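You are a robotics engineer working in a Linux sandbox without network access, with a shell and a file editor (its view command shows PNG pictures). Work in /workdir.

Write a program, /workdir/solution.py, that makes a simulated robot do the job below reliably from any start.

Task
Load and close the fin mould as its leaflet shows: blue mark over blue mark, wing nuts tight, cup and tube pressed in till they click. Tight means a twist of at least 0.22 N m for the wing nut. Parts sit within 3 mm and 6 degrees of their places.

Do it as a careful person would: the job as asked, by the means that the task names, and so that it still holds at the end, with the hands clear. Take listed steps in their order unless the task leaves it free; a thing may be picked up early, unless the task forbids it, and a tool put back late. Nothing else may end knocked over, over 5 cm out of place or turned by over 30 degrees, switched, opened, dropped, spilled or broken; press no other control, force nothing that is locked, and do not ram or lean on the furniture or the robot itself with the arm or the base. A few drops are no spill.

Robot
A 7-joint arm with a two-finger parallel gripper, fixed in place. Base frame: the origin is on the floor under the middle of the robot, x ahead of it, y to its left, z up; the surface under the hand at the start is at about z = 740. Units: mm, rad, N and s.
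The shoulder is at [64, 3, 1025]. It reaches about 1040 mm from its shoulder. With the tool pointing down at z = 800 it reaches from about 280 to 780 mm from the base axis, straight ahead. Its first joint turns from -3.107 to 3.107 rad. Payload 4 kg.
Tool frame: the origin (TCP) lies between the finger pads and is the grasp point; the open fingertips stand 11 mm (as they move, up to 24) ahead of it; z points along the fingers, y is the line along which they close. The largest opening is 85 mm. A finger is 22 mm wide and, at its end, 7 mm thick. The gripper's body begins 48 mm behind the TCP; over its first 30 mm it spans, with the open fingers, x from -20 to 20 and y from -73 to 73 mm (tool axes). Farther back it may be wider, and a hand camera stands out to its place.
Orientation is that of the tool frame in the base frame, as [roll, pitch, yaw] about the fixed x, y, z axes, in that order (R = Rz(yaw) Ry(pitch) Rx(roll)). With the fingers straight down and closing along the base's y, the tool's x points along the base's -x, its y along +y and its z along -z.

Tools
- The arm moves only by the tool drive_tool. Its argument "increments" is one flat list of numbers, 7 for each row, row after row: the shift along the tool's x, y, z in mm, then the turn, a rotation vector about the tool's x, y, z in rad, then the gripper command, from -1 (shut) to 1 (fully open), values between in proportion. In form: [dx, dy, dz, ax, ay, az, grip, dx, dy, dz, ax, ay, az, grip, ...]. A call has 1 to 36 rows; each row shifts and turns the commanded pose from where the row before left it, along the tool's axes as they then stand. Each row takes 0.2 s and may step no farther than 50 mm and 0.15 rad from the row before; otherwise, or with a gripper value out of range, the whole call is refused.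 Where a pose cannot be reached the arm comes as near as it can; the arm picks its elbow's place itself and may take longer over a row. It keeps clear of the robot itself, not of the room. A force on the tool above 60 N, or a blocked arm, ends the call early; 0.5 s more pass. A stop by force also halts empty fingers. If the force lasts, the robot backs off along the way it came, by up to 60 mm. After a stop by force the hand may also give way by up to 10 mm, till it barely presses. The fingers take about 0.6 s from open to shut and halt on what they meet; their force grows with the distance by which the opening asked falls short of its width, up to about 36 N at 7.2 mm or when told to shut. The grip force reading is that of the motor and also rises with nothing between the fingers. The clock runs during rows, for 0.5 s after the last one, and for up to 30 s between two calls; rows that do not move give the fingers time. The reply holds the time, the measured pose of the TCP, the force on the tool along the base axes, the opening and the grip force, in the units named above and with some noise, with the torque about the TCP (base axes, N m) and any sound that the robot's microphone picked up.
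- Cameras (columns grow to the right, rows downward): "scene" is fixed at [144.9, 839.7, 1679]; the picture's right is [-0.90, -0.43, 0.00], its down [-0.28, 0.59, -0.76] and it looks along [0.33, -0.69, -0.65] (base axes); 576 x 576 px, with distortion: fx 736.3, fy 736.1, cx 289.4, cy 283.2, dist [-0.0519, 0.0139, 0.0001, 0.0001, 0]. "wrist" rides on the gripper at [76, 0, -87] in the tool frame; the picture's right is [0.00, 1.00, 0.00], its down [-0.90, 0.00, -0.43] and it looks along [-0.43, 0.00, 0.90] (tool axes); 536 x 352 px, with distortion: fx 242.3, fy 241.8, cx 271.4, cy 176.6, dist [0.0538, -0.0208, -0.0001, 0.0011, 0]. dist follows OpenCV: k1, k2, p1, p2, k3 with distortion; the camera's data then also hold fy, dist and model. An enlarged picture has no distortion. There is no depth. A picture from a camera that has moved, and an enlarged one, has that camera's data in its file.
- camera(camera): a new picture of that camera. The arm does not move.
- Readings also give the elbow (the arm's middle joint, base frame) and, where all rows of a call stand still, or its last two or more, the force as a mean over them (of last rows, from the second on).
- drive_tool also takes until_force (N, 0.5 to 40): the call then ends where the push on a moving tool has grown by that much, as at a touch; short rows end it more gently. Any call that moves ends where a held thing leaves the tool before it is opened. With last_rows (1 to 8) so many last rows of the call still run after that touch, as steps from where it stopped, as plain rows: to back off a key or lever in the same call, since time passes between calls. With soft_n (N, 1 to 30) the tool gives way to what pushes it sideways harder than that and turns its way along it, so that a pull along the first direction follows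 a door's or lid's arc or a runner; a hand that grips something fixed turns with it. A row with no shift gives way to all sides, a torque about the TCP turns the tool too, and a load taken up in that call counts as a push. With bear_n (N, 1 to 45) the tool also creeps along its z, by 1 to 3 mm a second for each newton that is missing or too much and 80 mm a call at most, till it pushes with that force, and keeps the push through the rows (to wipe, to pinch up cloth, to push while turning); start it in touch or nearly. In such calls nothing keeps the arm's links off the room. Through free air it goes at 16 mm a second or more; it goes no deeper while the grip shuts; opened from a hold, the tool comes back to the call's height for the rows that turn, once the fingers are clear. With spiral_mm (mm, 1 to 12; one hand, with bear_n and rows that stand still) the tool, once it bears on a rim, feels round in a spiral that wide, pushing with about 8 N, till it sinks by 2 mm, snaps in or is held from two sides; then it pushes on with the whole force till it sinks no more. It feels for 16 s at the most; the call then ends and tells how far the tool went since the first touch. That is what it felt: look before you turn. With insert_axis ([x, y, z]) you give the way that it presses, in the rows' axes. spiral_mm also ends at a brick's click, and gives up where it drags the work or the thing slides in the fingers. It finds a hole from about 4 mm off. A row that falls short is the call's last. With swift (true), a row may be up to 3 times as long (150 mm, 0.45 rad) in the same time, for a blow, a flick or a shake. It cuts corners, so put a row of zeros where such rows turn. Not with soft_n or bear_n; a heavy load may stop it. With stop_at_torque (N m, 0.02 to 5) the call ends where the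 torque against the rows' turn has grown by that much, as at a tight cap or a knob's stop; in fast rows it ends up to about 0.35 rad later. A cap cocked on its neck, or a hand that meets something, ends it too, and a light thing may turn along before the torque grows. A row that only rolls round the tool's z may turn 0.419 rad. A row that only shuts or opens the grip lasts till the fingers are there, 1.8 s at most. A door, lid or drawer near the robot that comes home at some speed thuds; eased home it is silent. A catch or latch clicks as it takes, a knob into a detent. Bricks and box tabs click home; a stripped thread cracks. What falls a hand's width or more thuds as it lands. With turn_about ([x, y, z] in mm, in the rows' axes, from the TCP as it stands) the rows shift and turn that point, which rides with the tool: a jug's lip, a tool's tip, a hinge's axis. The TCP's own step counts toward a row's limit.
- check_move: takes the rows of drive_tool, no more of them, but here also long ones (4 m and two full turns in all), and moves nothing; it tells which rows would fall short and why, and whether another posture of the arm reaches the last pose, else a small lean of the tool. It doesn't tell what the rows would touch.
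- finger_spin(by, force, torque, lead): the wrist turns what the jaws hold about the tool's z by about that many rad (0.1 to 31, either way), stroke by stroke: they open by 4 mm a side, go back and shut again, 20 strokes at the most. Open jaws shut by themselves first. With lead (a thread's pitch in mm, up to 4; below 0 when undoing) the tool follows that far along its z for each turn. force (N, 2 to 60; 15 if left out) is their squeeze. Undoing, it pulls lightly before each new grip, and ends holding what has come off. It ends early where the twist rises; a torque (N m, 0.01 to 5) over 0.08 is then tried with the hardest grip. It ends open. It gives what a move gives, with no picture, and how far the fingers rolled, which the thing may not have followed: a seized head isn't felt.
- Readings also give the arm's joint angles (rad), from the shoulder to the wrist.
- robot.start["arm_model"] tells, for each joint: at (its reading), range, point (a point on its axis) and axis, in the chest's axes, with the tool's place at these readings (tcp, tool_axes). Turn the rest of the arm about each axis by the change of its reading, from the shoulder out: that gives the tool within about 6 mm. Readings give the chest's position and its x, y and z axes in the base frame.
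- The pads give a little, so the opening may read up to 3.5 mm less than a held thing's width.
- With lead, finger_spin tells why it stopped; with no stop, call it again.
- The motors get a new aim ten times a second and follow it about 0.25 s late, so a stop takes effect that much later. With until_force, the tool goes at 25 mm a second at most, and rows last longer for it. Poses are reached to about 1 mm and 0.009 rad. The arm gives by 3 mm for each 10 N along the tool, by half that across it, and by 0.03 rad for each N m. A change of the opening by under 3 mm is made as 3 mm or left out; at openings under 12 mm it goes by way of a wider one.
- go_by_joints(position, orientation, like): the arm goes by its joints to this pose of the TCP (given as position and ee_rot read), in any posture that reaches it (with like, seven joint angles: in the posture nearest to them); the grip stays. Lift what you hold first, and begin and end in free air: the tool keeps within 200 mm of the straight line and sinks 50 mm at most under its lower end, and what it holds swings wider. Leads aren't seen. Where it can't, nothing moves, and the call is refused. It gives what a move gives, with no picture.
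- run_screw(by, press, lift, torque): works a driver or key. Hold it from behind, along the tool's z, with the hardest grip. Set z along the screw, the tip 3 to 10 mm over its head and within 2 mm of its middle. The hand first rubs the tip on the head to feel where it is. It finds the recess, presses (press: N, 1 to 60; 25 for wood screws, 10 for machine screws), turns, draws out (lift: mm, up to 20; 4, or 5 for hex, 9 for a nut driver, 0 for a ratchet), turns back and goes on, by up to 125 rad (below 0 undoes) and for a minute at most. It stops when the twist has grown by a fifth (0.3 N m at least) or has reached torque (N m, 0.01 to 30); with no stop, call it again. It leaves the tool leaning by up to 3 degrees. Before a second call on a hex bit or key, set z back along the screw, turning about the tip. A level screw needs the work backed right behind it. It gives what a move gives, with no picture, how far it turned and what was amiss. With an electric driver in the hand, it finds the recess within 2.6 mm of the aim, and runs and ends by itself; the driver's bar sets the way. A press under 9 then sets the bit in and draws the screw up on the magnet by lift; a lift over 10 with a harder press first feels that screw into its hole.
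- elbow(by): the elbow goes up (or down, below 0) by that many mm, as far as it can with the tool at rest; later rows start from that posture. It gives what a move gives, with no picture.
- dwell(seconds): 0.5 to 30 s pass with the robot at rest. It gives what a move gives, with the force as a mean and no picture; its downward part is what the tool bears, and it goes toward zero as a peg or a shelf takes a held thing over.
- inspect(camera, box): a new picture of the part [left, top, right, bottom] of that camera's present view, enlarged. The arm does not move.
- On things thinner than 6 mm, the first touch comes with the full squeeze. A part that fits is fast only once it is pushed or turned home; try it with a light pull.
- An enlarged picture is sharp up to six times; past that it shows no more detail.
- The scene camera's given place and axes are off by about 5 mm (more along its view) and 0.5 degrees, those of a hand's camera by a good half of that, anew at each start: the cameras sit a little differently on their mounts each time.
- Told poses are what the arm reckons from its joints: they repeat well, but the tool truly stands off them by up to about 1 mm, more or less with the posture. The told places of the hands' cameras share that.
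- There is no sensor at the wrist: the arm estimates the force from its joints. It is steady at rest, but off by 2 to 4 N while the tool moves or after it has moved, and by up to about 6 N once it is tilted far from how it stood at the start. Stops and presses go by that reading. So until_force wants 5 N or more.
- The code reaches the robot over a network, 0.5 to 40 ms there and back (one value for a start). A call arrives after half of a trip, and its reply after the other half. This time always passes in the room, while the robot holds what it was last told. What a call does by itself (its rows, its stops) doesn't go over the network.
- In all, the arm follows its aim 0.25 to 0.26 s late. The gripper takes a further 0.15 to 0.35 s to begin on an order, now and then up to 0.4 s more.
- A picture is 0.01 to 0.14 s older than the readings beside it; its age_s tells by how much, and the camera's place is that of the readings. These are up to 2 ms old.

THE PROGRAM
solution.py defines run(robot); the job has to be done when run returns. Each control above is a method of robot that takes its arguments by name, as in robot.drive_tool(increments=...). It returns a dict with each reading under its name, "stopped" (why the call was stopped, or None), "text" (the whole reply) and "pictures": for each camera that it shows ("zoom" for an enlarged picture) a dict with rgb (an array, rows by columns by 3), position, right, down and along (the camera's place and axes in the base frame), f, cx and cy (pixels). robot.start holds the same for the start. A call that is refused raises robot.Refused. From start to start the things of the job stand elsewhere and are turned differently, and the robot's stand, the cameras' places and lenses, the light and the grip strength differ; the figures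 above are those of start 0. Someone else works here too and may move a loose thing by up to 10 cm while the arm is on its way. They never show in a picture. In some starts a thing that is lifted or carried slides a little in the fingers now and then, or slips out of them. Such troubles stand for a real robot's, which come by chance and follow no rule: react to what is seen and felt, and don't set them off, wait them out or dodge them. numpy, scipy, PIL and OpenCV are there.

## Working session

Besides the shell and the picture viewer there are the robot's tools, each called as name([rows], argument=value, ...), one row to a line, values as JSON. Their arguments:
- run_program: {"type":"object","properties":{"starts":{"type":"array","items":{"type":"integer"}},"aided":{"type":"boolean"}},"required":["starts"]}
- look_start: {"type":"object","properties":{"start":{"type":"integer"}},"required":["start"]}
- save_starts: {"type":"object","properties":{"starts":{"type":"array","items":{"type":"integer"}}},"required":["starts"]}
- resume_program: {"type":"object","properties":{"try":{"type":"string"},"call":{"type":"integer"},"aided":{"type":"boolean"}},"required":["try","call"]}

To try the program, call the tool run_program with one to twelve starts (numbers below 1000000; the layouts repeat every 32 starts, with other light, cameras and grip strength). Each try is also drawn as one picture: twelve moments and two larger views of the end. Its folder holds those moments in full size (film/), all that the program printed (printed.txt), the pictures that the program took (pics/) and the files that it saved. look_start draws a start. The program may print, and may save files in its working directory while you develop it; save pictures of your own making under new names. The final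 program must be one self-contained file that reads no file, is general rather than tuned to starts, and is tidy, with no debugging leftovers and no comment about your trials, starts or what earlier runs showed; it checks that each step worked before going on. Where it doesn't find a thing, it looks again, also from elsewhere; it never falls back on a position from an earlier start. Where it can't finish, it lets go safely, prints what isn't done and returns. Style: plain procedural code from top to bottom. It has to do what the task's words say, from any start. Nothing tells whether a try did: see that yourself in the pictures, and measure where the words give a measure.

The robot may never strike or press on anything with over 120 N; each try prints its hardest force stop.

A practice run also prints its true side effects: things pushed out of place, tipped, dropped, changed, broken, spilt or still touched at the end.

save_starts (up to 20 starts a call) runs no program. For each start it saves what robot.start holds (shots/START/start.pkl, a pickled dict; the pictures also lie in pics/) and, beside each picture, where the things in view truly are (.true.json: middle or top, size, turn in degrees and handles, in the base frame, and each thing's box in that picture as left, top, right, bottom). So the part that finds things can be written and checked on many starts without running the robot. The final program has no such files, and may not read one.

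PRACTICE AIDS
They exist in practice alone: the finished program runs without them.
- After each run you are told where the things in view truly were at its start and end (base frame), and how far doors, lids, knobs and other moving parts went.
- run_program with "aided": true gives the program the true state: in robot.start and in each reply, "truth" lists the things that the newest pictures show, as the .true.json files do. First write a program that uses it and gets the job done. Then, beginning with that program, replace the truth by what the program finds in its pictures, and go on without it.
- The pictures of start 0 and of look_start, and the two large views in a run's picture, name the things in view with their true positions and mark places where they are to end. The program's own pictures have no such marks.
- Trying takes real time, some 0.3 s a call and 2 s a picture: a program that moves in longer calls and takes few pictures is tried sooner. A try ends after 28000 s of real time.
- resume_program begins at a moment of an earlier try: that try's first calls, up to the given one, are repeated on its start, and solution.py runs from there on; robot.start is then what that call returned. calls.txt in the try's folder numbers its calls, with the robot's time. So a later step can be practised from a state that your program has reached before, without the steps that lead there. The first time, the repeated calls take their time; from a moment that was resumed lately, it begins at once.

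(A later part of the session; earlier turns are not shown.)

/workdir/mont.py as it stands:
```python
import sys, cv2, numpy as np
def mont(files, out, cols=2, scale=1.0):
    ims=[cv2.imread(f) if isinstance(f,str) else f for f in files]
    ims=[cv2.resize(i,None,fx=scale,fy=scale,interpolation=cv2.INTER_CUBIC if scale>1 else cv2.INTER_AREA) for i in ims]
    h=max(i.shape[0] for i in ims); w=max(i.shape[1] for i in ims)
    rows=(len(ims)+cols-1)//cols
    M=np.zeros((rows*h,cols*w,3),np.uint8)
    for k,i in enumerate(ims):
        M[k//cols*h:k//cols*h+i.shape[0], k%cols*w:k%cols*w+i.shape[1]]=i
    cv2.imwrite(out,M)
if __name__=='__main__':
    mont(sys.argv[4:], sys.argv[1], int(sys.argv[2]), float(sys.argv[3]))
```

View /workdir/v/a.png

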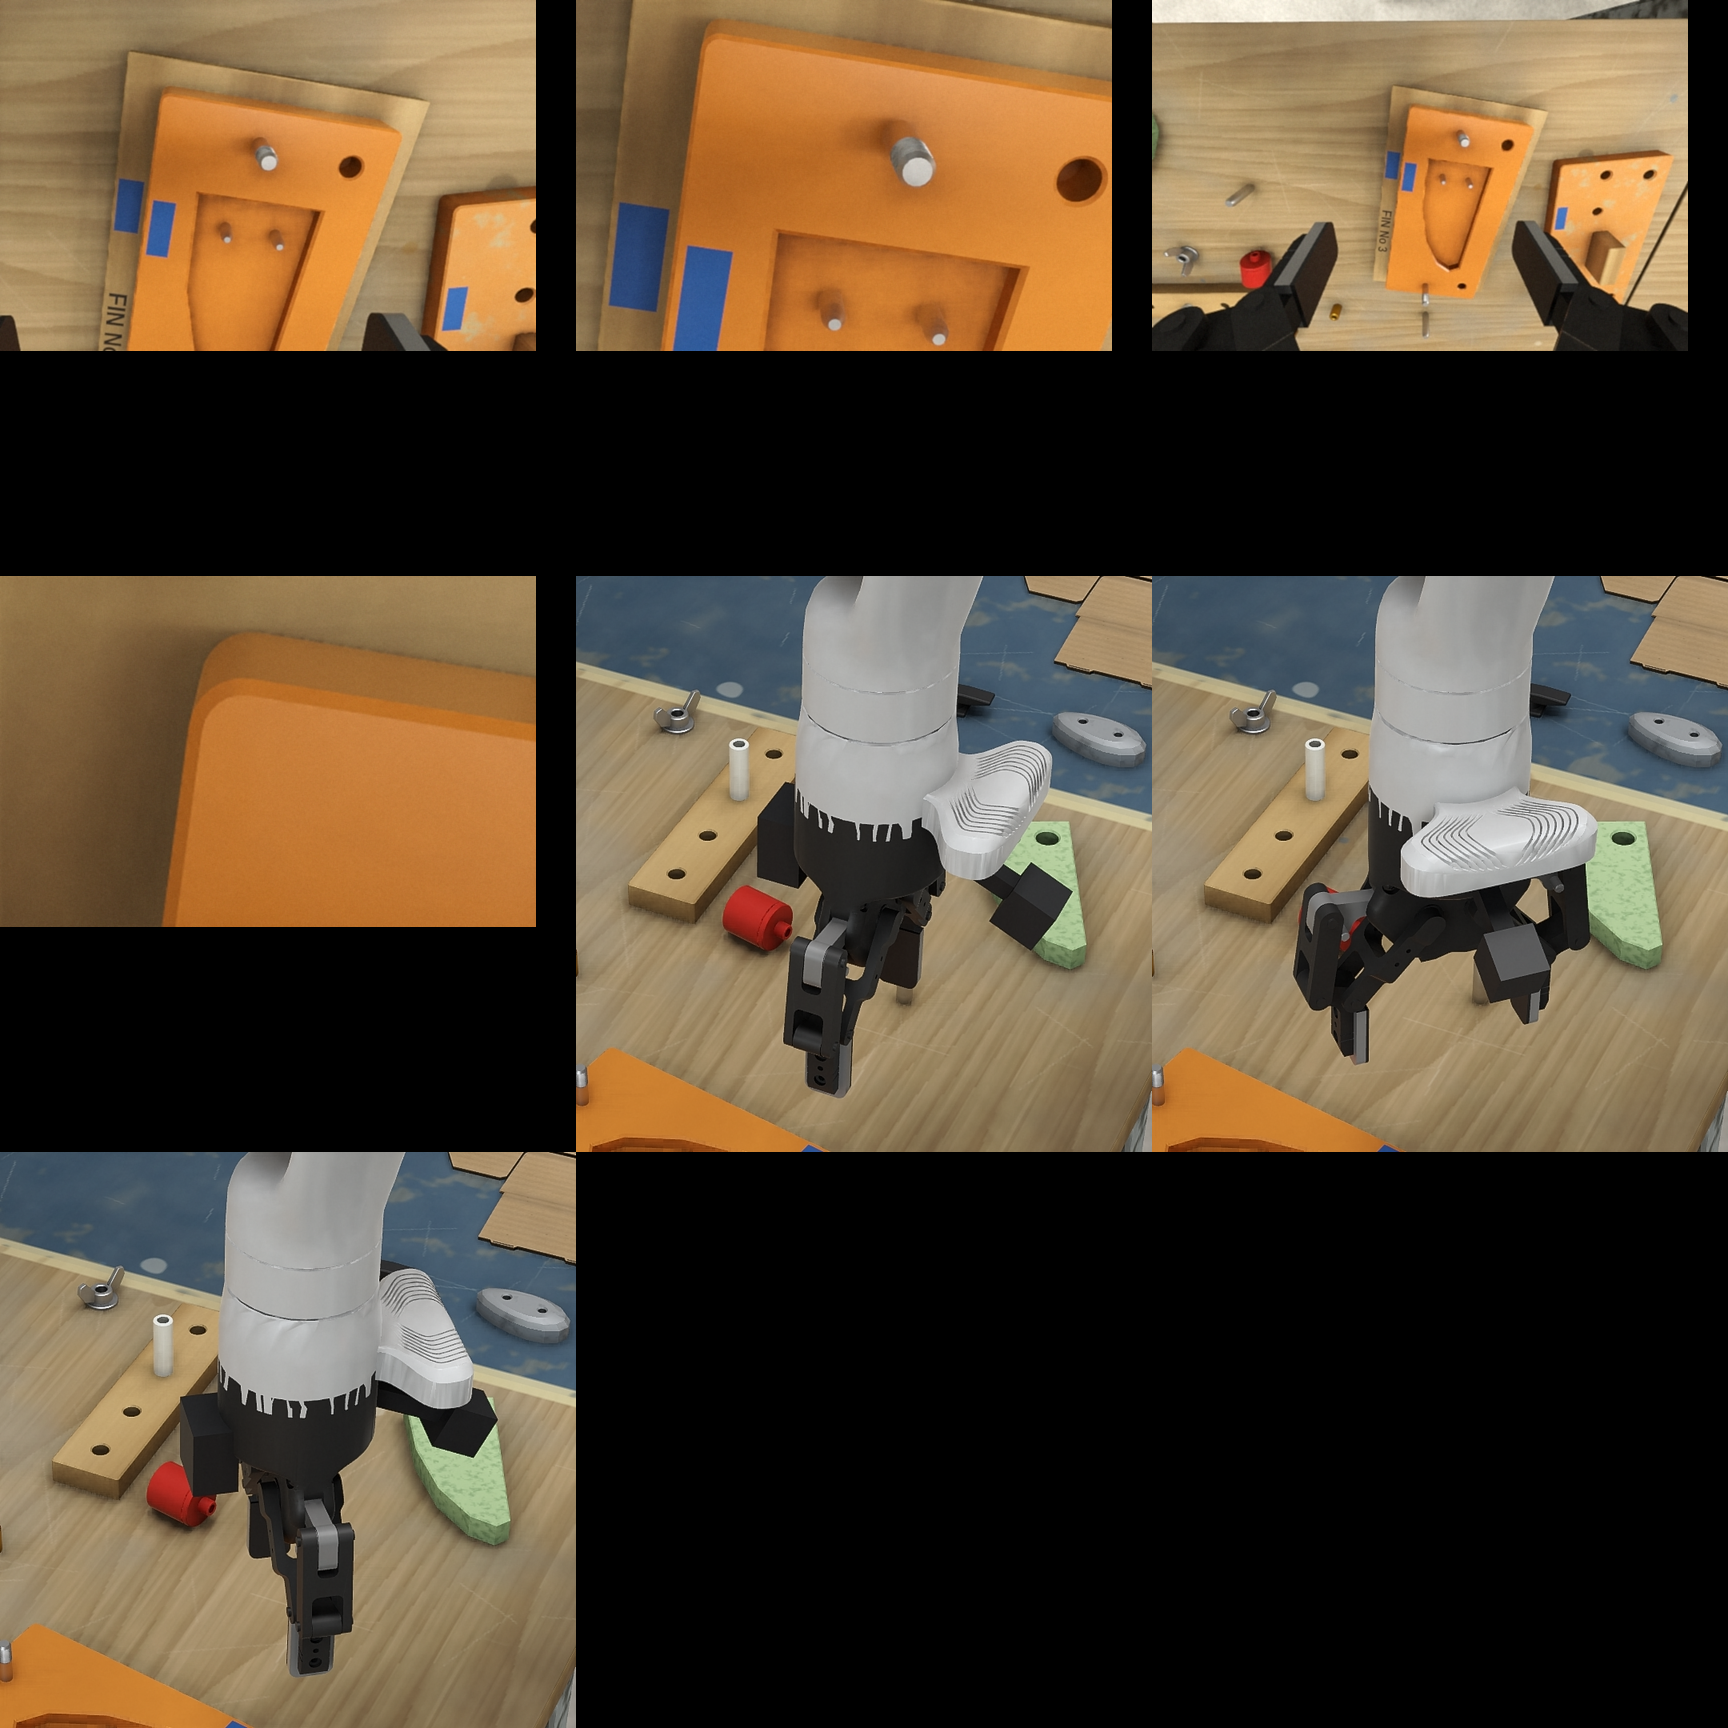

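```bash
cd /workdir; cat > dev/base.py <<'E'
import numpy as np, cv2, pickle, time
from scipy.spatial.transform import Rotation as Rot
np.set_printoptions(suppress=True, linewidth=200)
LOG=[]
def rot_of(r): return Rot.from_euler('xyz', r['ee_rot']).as_matrix()
def rv(v): return Rot.from_rotvec(v).as_matrix()
def wrap(a): return (a+np.pi)%(2*np.pi)-np.pi
def down(yaw, tilt=0.0):
    """tool down; tool x points to heading yaw; tilt about tool y"""
    c,s=np.cos(yaw),np.sin(yaw)
    R=np.array([[c,s,0],[s,-c,0],[0,0,-1.0]])
    return R@rv([0,tilt,0])
class S: pass
def init(robot):
    S.robot=robot; S.last=robot.start; S.grip=min(1,robot.start['grip_width']/42.5-1)
    S.p=np.array(robot.start['position']); S.R=rot_of(robot.start)
def azim(p): return np.arctan2(p[1],p[0]-60)
def rows_to(p1,R1,grip,step=45,turn=0.14,nmin=1):
    p0,R0=S.p,S.R
    ax=np.cross(R0[:,2],R1[:,2]); s=np.linalg.norm(ax)
    sw=ax/s*np.arctan2(s,R0[:,2]@R1[:,2]) if s>1e-9 else np.zeros(3)
    D=(rv(sw)@R0).T@R1
    tw=np.arctan2(D[1,0],D[0,0])
    q=S.last['joint angles'][6]-tw-(azim(p1)-azim(p0))
    tw+=q-wrap(q)
    n=int(max(nmin,np.ceil(np.linalg.norm(p1-p0)/step),np.ceil(np.hypot(tw,np.linalg.norm(sw))/turn)))
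    rows=[];R=R0
    for i in range(1,n+1):
        Rn=rv(sw*i/n)@R0@rv([0,0,tw*i/n])
        rows.append(list(R.T@(p1-p0)/n)+list(Rot.from_matrix(R.T@Rn).as_rotvec())+[grip])
        R=Rn
    return rows
def drive(rows,**k):
    for i in range(0,len(rows),36):
        r=S.robot.drive_tool(increments=[float(v) for row in rows[i:i+36] for v in row],**k)
        S.last=r
        for row in rows[i:i+36]:
            S.p=S.p+S.R@np.array(row[:3]); S.R=S.R@rv(row[3:6])
        if r['stopped'] or k: 
            S.p=np.array(r['position']); S.R=rot_of(r)
            break
    return r
def move(p,R,grip=None,step=45,nmin=1,**k):
    if grip is not None: S.grip=grip
    p=np.array(p,float)
    r=drive(rows_to(p,R,S.grip,step,nmin=nmin),**k)
    e=np.array(r['position'])-p
    print('move',np.round(p,1),'err',e.round(1),(1000*Rot.from_matrix(rot_of(r)@R.T).as_rotvec()).round(0),r['stopped'],r['contact_force'],np.round(r['joint angles'],2),r['grip_width'],r['clock'])
    return r
def keep(tag,r):
    LOG.append((tag,{k:v for k,v in r.items()},{k:v for k,v in S.last.items() if k!='pictures'}))
    return r
def dump(name='log.pkl'):
    pickle.dump(LOG,open(name,'wb'))
def proj(c,P):
    d=np.asarray(P,float)-c['position']
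    z=d@c['along']
    return np.stack([c['cx']+c['f']*(d@c['right'])/z,c['cy']+c.get('fy',c['f'])*(d@c['down'])/z],-1)
def wcam():
    R=rot_of(S.last); p=np.array(S.last['position'])
    return dict(position=p+R@[76,0,-87],right=R@[0,1,0],down=R@[-0.9026,0,-0.4305],along=R@[-0.4305,0,0.9026],f=244,cx=271.4,cy=176.6)
def zoom(tag,P,rad):
    c=wcam(); u=proj(c,P); h=rad*c['f']/((np.array(P)-c['position'])@c['along']); w=h*536/352
    return keep(tag,S.robot.inspect(camera='wrist',box=[float(max(0,u[0]-w)),float(max(0,u[1]-h)),float(min(536,u[0]+w)),float(min(352,u[1]+h))]))
def szoom(tag,P,h):
    u=proj(S.robot.start['pictures']['scene'],P)
    return keep(tag,S.robot.inspect(camera='scene',box=[u[0]-h,u[1]-h,u[0]+h,u[1]+h]))
E
cat > dev/e2.py <<'E'
def run(robot):
    init(robot)
    def fr(c,yaw):
        a=np.radians(yaw); return lambda x,y,z: np.array([c[0]+x*np.cos(a)-y*np.sin(a),c[1]+x*np.sin(a)+y*np.cos(a),z])
    m=fr((557,45),-9); t=fr((606,224),6)
    for k,h in enumerate((np.pi,np.pi/2,0,-np.pi/2)):
        move([557,45,900],down(h))
        zoom(f'mould{k}',m(0,0,768),125)
        for j,P in enumerate((m(-92,15,775),m(92,15,775),m(-50,0,768),m(-45,-55,765),m(45,0,765))):
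            zoom(f'mould{k}_{j}',P,42)
    for k,h in enumerate((-np.pi/2,0,np.pi/2,np.pi)):
        move([606,224,900],down(h))
        zoom(f'top{k}',t(0,0,760),125)
        for j,P in enumerate((t(-80,0,760),t(80,0,760),t(0,0,775))):
            zoom(f'top{k}_{j}',P,55)
    move([500,-100,900],down(np.pi/2))
    for name,P,rad in (('core',(494,-294,757),72),('dowel',(532,-172,758),25),('cup',(636,-188,755),30),('nut',(627,-280,751),28),('bush',(731,-106,749),22),('tube',(705,-298,775),35)):
        for k,h in enumerate((2.2,1.0,-1.5) if P[0]<700 else (2.4,1.7,1.0)):
            off=(20,-40,10)[k] 
            move([P[0]-off*np.cos(h),P[1]-off*np.sin(h),850],down(h))
            zoom(f'{name}{k}',P,rad)
    dump()
E
cat dev/base.py dev/e2.py > solution.py
```

```text
(no output)
```

run_program(starts=[0])

```text
start 0: the program ran to its end; ended at 89 s after 85 calls; force stops 0; side effects: none; picture: runs/004_start0/film.png
truly, at the start (base frame, mm): fin mould middle [557.0, 45.0, 770.0], turned -9.0 degrees; steel dowel middle [747.0, 23.0, 758.0], turned -100.0 degrees; steel dowel middle [532.0, -172.0, 758.0], turned 136.0 degrees; brass bush middle [731.0, -106.0, 749.0], turned 168.0 degrees; brass bush middle [785.0, -183.0, 749.0], turned -48.0 degrees; green fin core middle [494.0, -294.0, 749.0], turned 116.0 degrees; mould top middle [606.0, 224.0, 764.0], turned 6.0 degrees; wing nut middle [792.0, -377.0, 751.0], turned 68.0 degrees; wing nut middle [627.0, -280.0, 751.0], turned 11.0 degrees; red pouring cup middle [636.0, -188.0, 755.0], turned 77.0 degrees; white vent tube middle [705.0, -298.0, 775.0], turned -90.0 degrees
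truly, at the end (base frame, mm): fin mould middle [557.0, 45.0, 770.0], turned -9.0 degrees; steel dowel middle [747.0, 23.0, 758.0], turned -100.0 degrees; steel dowel middle [532.0, -172.0, 758.0], turned 136.0 degrees; brass bush middle [731.0, -106.0, 749.0], turned 168.0 degrees; brass bush middle [785.0, -183.0, 749.0], turned -48.0 degrees; green fin core middle [494.0, -294.0, 749.0], turned 116.0 degrees; mould top middle [606.0, 224.0, 764.0], turned 6.0 degrees; wing nut middle [792.0, -377.0, 751.0], turned 68.0 degrees; wing nut middle [627.0, -280.0, 751.0], turned 11.0 degrees; red pouring cup middle [636.0, -188.0, 755.0], turned 77.0 degrees; white vent tube middle [705.0, -298.0, 775.0], turned -90.0 degrees; drilled block middle [705.0, -280.0, 749.0], turned -90.0 degrees; black cleat middle [635.0, -480.0, 748.0], turned 5.0 degrees; zinc anode middle [515.0, -480.0, 748.0], turned -10.0 degrees; fin mould leaflet middle [956.0, -87.0, 873.0], turned -95.0 degrees; brown mailer left inner wall middle [530.0, -596.0, 741.0], turned to 0.0 degrees (shut 90.0, open 0.0)
truly, parts that move: brown mailer left inner wall turns from 90 (shut) to 0 (open) degrees: 0 at the start, 0 to 0 on the way, 0 at the end; brown mailer left wall top turns from 90 (shut) to 0 (open) degrees: 0 at the start, 0 to 0 on the way, 0 at the end
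05.8 -310.2  850. ] err [0.8 1.2 0.4] [-1. -2.  1.] None [-0.2, -0.4, 0.9] [ 1.9  -1.39  1.44  1.46  1.4   1.72  1.95] 85.3 27.4
move [ 515.6 -260.3  850. ] err [0.1 0.2 0.7] [-2.  1.  0.] None [-1.7, 0.3, 0.1] [ 1.96 -1.32  1.52  1.53  1.32  1.63  0.64] 85.3 30.6
move [ 493.3 -284.   850. ] err [ 0.1 -0.1  0. ] [-0.  2. -5.] None [-0.8, 0.1, 0.1] [ 1.9  -1.11  1.81  1.56  1.09  1.37 -1.71] 85.3 34.7
move [ 543.8 -188.2  850. ] err [ 0.6 -0.3  0.7] [4. 1. 4.] None [0.5, -0.3, -0.4] [ 2.1  -1.38  1.44  1.55  1.38  1.7   1.67] 85.3 40.7
move [ 553.6 -138.3  850. ] err [ 0.8 -0.2  0.8] [-6. -0. -5.] None [-1.4, -1.1, -0.8] [ 2.18 -1.29  1.55  1.58  1.3   1.6   0.37] 85.3 43.0
move [ 531.3 -162.   850. ] err [ 0.5 -0.8  0.3] [-3. -2. -1.] None [-0.3, -0.6, 0.2] [ 2.12 -1.06  1.84  1.63  1.06  1.31 -1.97] 85.3 47.2
move [ 647.8 -204.2  850. ] err [ 0.4 -0.8  0.4] [-2.  3.  3.] None [-0.6, -0.5, -0.2] [ 2.33 -1.37  1.54  1.08  1.41  1.7   1.92] 85.3 53.3
move [ 657.6 -154.3  850. ] err [ 1.  -1.2 -0.1] [-3.  1.  0.] None [1.0, 0.9, -0.7] [ 2.4  -1.33  1.61  1.11  1.34  1.64  0.64] 85.3 55.7
move [ 635.3 -178.   850. ] err [ 0.6 -1.6  0. ] [-4.  0. -6.] None [-0.1, -0.7, 0.1] [ 2.33 -1.21  1.82  1.19  1.14  1.49 -1.81] 85.3 59.8
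move [ 638.8 -296.2  850. ] err [ 0.2 -0.7  0.3] [-0.  5. -1.] None [-0.7, 0.9, -0.5] [ 2.26 -1.37  1.56  0.91  1.42  1.7   2.16] 85.3 65.8
move [ 648.6 -246.3  850. ] err [ 0.2 -1.1  0.5] [-5. -4. -7.] None [1.5, -0.1, -1.0] [ 2.3  -1.34  1.61  1.    1.36  1.66  0.83] 85.3 68.2
move [ 626.3 -270.   850. ] err [ 0.3 -0.9  0.1] [-4. -2. -6.] None [0.0, 0.1, -0.1] [ 2.23 -1.25  1.8   1.06  1.18  1.54 -1.61] 85.3 72.3
move [ 745.7 -119.5  850. ] err [ 0.9 -1.1 -0.1] [ 0.  3. -4.] None [0.3, 0.9, -0.7] [ 2.71 -1.38  1.63  0.55  1.42  1.71  2.27] 85.3 78.8
move [725.8 -66.3 850. ] err [ 1.  -1.5 -0.1] [-5.  1. -4.] None [-0.4, 0.9, 0.2] [ 2.68 -1.37  1.61  0.79  1.4   1.69  1.36] 85.3 80.5
move [ 725.6 -114.4  850. ] err [ 0.2 -1.7  0.5] [-2. -3. -5.] None [-1.5, -0.1, -1.3] [ 2.62 -1.36  1.65  0.76  1.37  1.67  0.75] 85.3 82.3
move [ 719.7 -311.5  850. ] err [-2.2  8.3 -0.3] [ -3.  -2. -65.] None [1.7, 0.7, 0.0] [ 2.68 -1.4   1.69  0.04  1.45  1.73  2.76] 85.3 85.3
move [ 699.8 -258.3  850. ] err [1.9 8.9 0.1] [ -4.  -7. -67.] None [-0.6, 0.4, -0.3] [ 2.47 -1.32  1.8   0.67  1.25  1.62  1.66] 85.3 87.2
move [ 699.6 -306.4  850. ] err [-1.2 10.1 -0.1] [ -2.  -3. -66.] None [1.6, 0.6, -0.7] [ 2.48 -1.34  1.84  0.5   1.22  1.65  1.12] 85.3 89.0
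```

```bash
cd /workdir; head -9 runs/004_start0/printed.txt; cat > dev/ld.py <<'E'
import pickle, numpy as np, cv2, sys
sys.path.insert(0,'/workdir')
from mont import mont
np.set_printoptions(suppress=True, linewidth=200, precision=3)
def load(run):
    L=pickle.load(open(f'/workdir/runs/{run}/log.pkl','rb'))
    D={}
    for tag,r,last in L:
        c=list(r['pictures'].values())[0]; c['last']=last; D[tag]=c
    return D
def bgr(c): return np.ascontiguousarray(c['rgb'][:,:,::-1])
E
cd dev; python3 -c "
from ld import *
D=load('004_start0')
mont([bgr(D[f'{n}{k}']) for n in ('dowel','bush','nut','cup','tube') for k in range(3)],'/workdir/v/a.png',3)
mont([bgr(D[k]) for k in ['mould0','mould1','mould2','mould1_0','mould1_1','mould1_2','top0','top1_0','top1_1','core0','core1','core2']],'/workdir/v/b.png',3)
"
```

```text
move [557.  45. 900.] err [-0.4  0.7 -0.4] [-4.  5. -2.] None [-1.9, 1.8, -1.3] [ 2.52 -1.12  1.61  1.57  1.12  1.54  2.21] 85.3 1.3
move [557.  45. 900.] err [-0.4  0.2 -0.3] [-2.  4. -2.] None [-0.3, -2.0, -0.5] [ 2.55 -0.94  1.87  1.57  0.91  1.33  0.78] 85.3 4.5
move [557.  45. 900.] err [-0.2  0.2  0. ] [ 2.  2. -5.] None [-2.2, 1.8, -1.2] [ 2.66 -0.75  2.23  1.57  0.63  1.14 -0.58] 85.3 7.7
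move [557.  45. 900.] err [ 0.1 -0.4  0.3] [-0. -0. -0.] None [-1.1, -0.7, -1.1] [ 2.78 -0.67  2.46  1.56  0.46  1.08 -2.  ] 85.3 10.8
move [606. 224. 900.] err [-0.1  0.2 -0.2] [-4. -0. -0.] None [0.6, 0.3, -0.9] [ 3.06 -0.98  2.11  1.18  0.81  1.39 -2.43] 85.3 12.6
move [606. 224. 900.] err [ 0.1 -0.1 -0.1] [-2.  2.  5.] None [-2.3, 1.7, 0.9] [ 3.   -1.11  1.83  1.18  1.04  1.53 -0.97] 85.3 15.7
move [606. 224. 900.] err [-0.5  0.  -0.7] [-2.  1.  3.] None [-0.1, 0.4, -1.2] [ 2.99 -1.21  1.64  1.19  1.21  1.65  0.54] 85.3 18.8
move [606. 224. 900.] err [-0.3 -0.3 -0.5] [ 4. -2. -2.] None [-0.6, 1.3, 0.9] [ 2.99 -1.29  1.49  1.19  1.34  1.74  2.07] 85.3 21.9
move [ 500. -100.  900.] err [-0.4 -0.3  0.2] [ 0.  4. -6.] None [-0.3, 1.5, 0.1] [ 2.14 -1.17  1.47  1.74  1.15  1.6   0.81] 85.3 24.9
```

View /workdir/v/a.png

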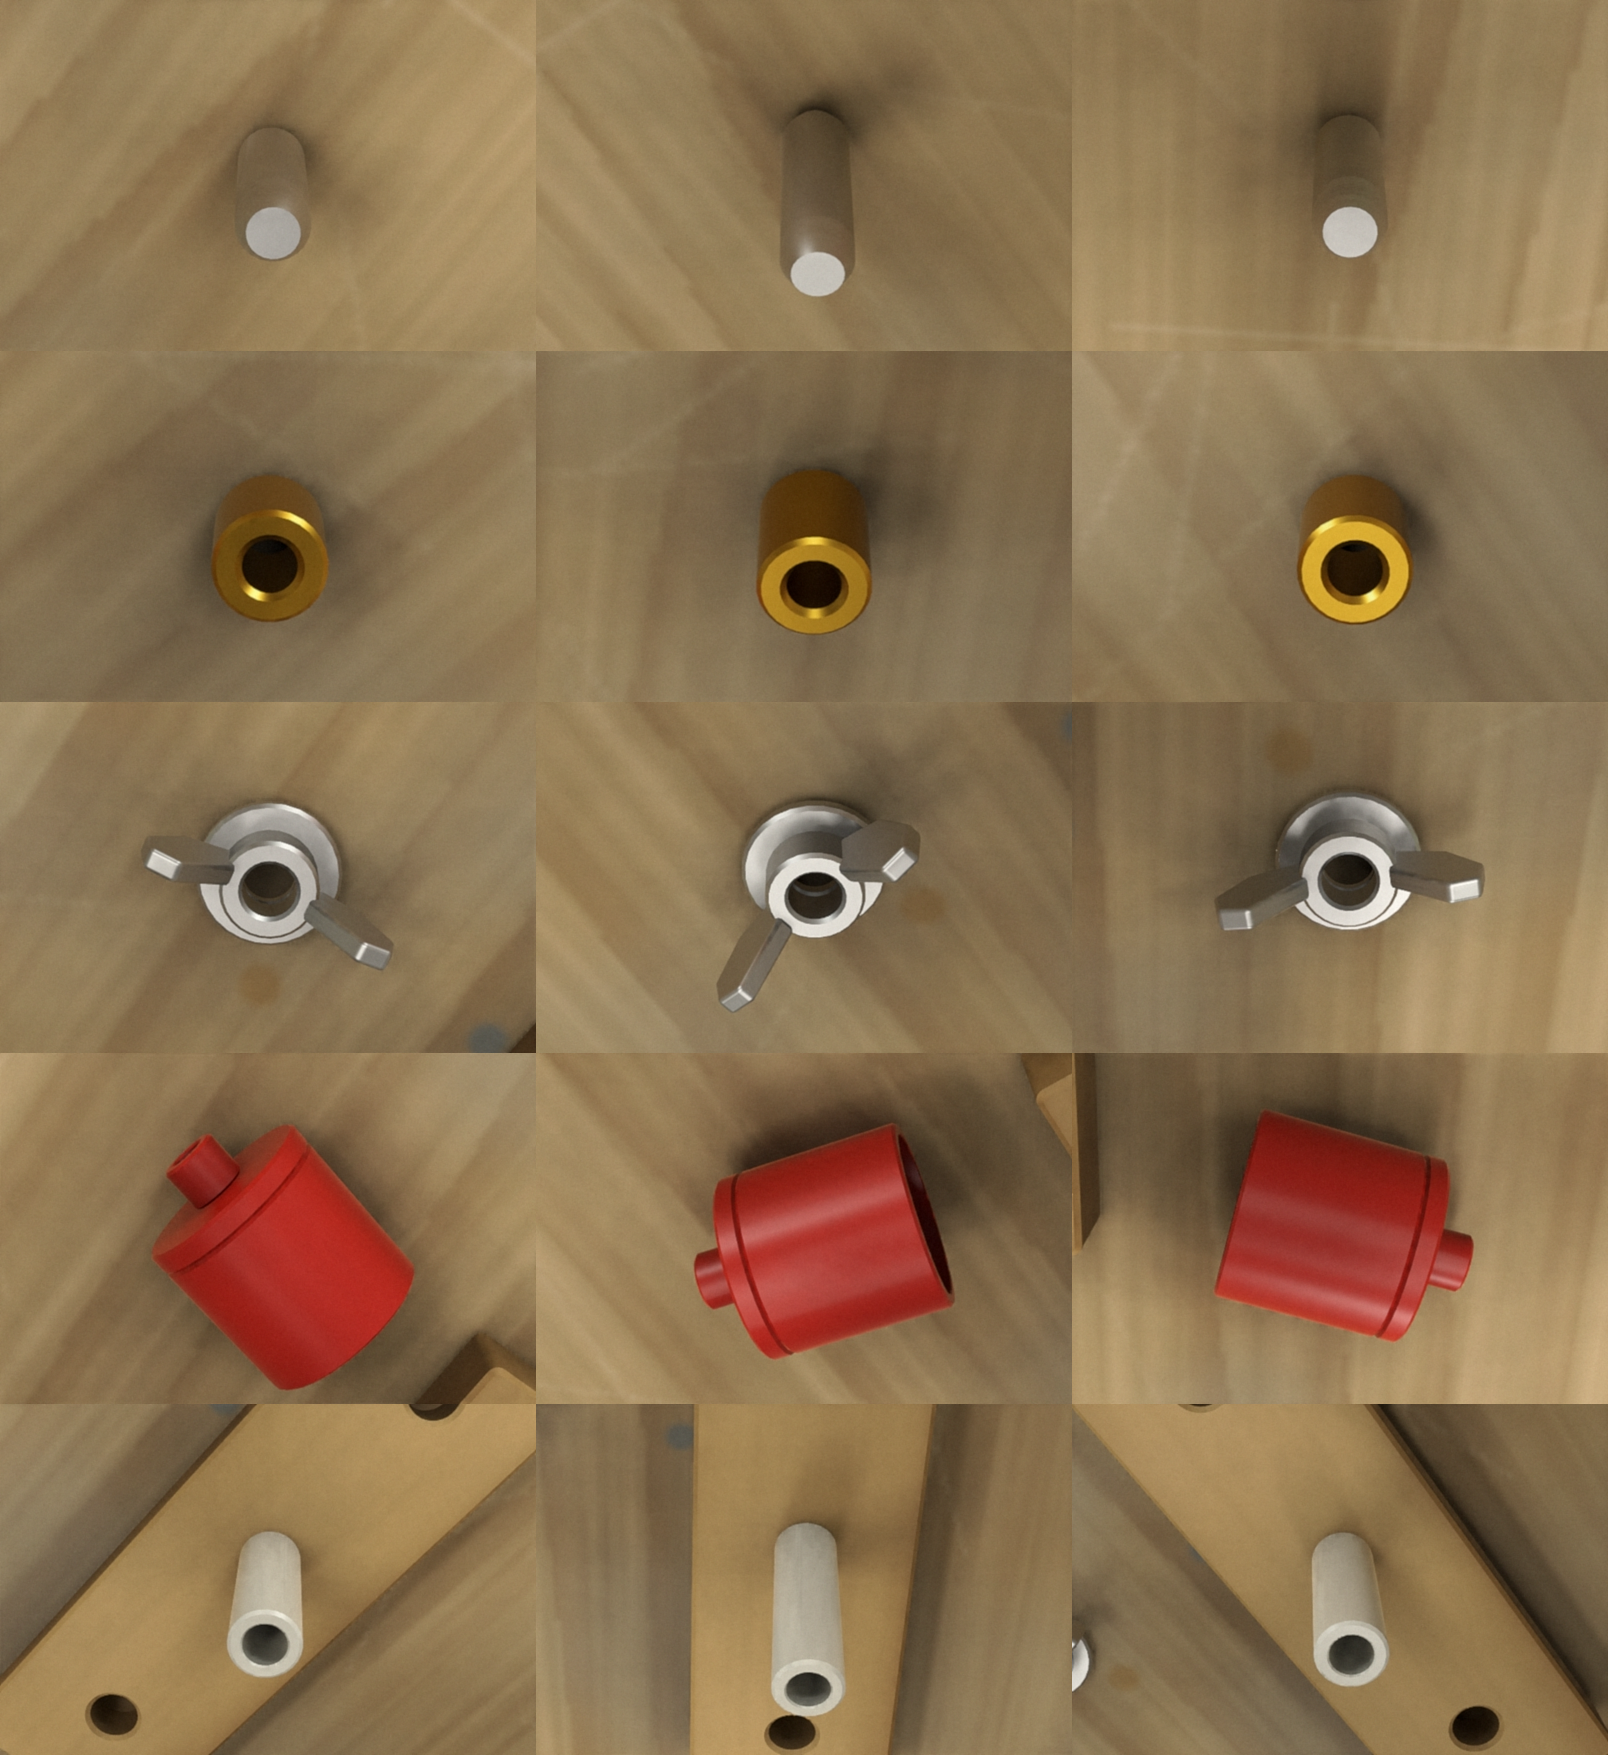

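View /workdir/v/b.png

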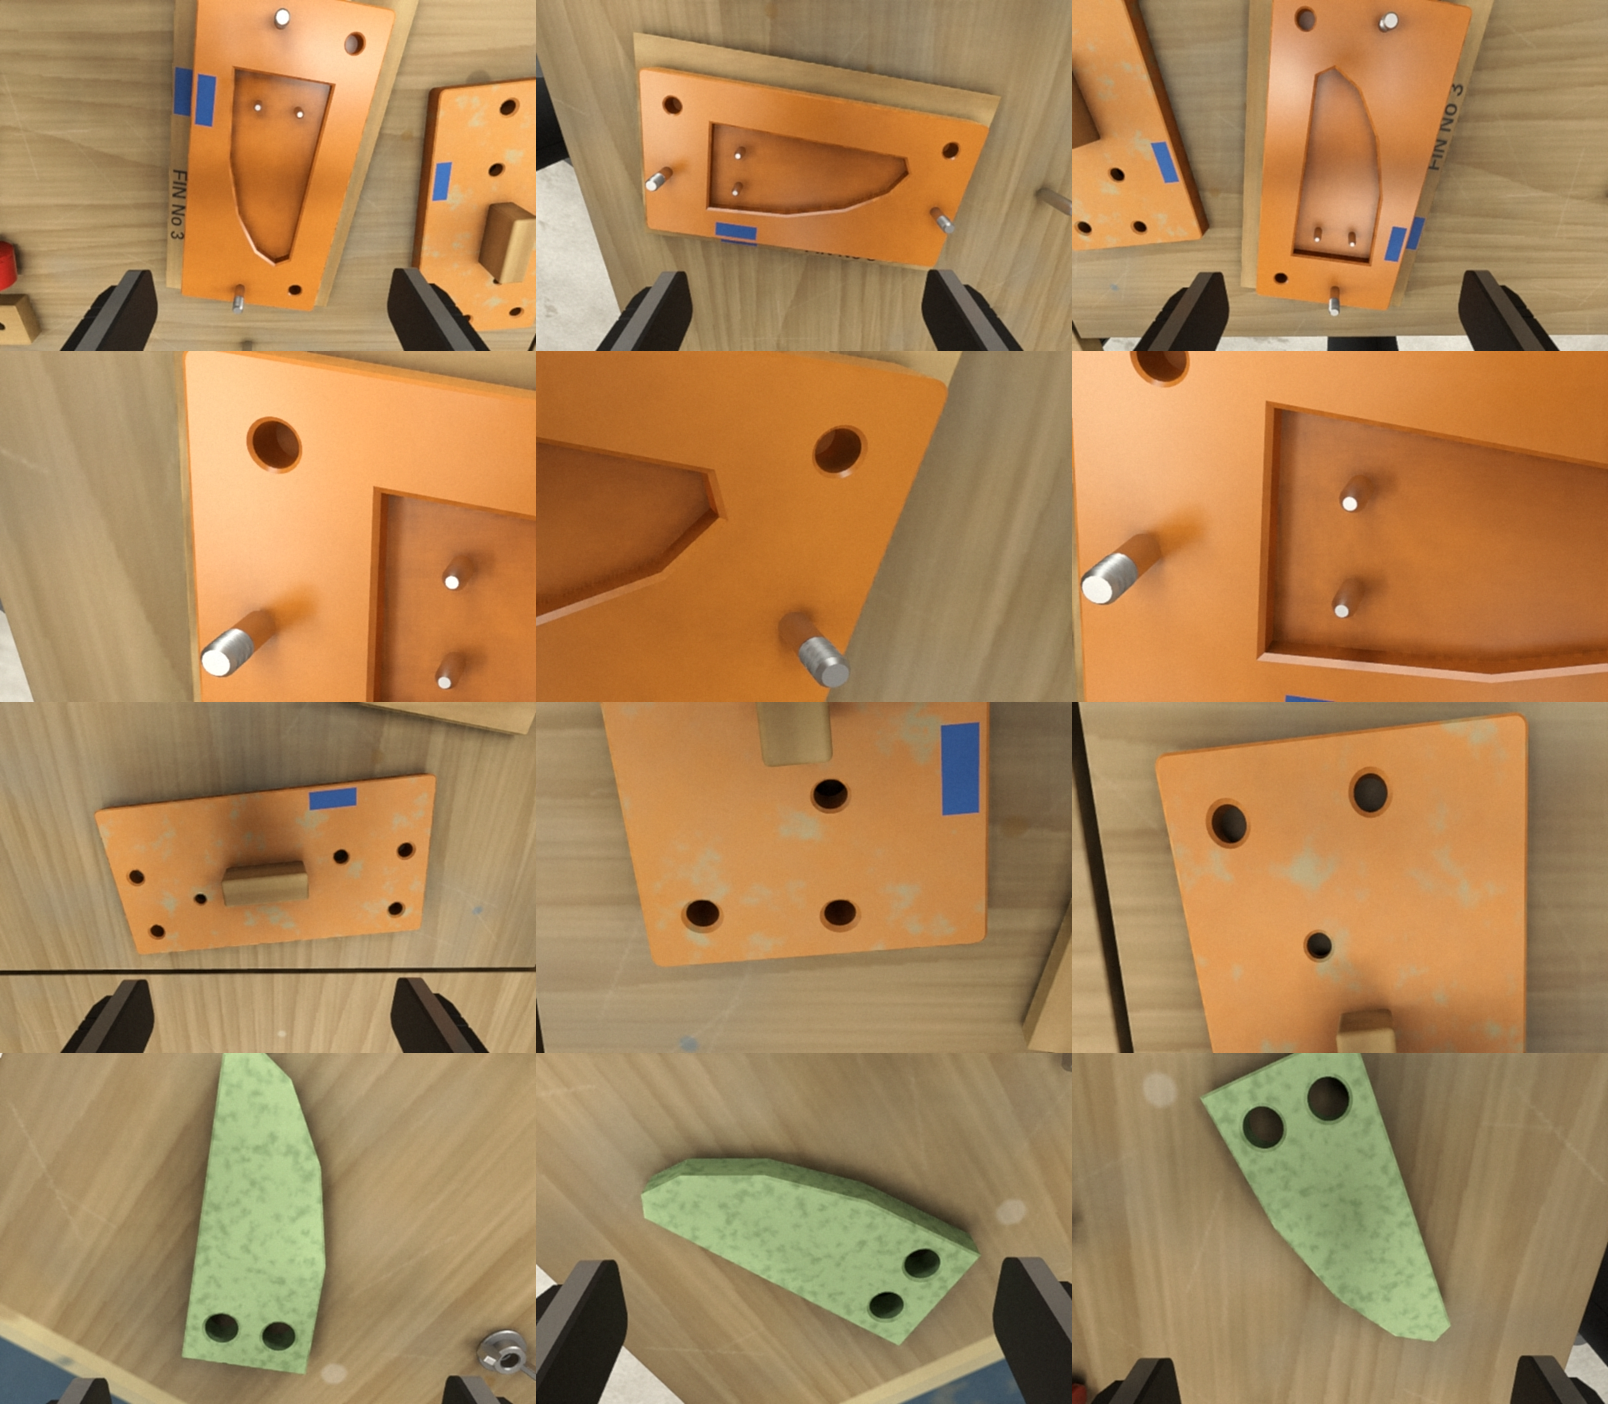

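```bash
cd /workdir/dev; cat >> ld.py <<'E'
from scipy.spatial.transform import Rotation as Rot
from scipy.optimize import least_squares
from scipy.ndimage import map_coordinates
def proj(c,P):
    d=np.asarray(P,float)-c['position']
    z=d@c['along']
    return np.stack([c['cx']+c['f']*(d@c['right'])/z,c['cy']+c['f']*(d@c['down'])/z],-1)
def hit(c,u,z):
    u=np.asarray(u,float)
    d=c['along']+((u[...,0:1]-c['cx'])/c['f'])*c['right']+((u[...,1:2]-c['cy'])/c['f'])*c['down']
    return c['position']+d*((z-c['position'][2])/d[...,2:3])
def corr(c,m):
    A=np.stack([c['right'],c['down'],c['along']],1)
    B=A@Rot.from_rotvec(m[3:]).as_matrix()
    o=dict(c); o['position']=c['position']+A@m[:3]; o['right'],o['down'],o['along']=B.T
    return o
def frame(x,y,yaw):
    a=np.radians(yaw); R=np.array([[np.cos(a),-np.sin(a),0],[np.sin(a),np.cos(a),0],[0,0,1]])
    return lambda P: np.asarray(P,float)@R.T+[x,y,0]
def rect(c,F,z,x0,x1,y0,y1,s):
    X,Y=np.meshgrid(np.arange(x0,x1,1/s),np.arange(y1,y0,-1/s))
    u=proj(c,F(np.stack([X,Y,X*0+z],-1))).astype(np.float32)
    return cv2.remap(bgr(c),u[...,0],u[...,1],cv2.INTER_CUBIC)
def grid(im,x0,x1,y0,y1,s,step=10):
    im=im.copy()
    for x in range(int(np.ceil(x0/step))*step,x1,step):
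        for y in range(int(np.ceil(y0/step))*step,y1,step):
            cv2.circle(im,(int(round((x-x0)*s)),int(round((y1-y)*s))),1,(0,0,0) if x%50 and y%50 else (255,0,255),-1)
    return im
E
python3 -c "
from ld import *
D=load('004_start0')
e=(-125,125,-75,75,3)
ims=[grid(rect(D['mould1'],frame(557,45,-9),770,*e),*e),grid(rect(D['mould3'],frame(557,45,-9),770,*e),*e),grid(rect(D['top0'],frame(606,224,6),758,*e),*e),grid(rect(D['core1'],frame(494,-294,116),757,*e),*e)]
mont(ims,'/workdir/v/a.png',2)
"
```

```text
(no output)
```

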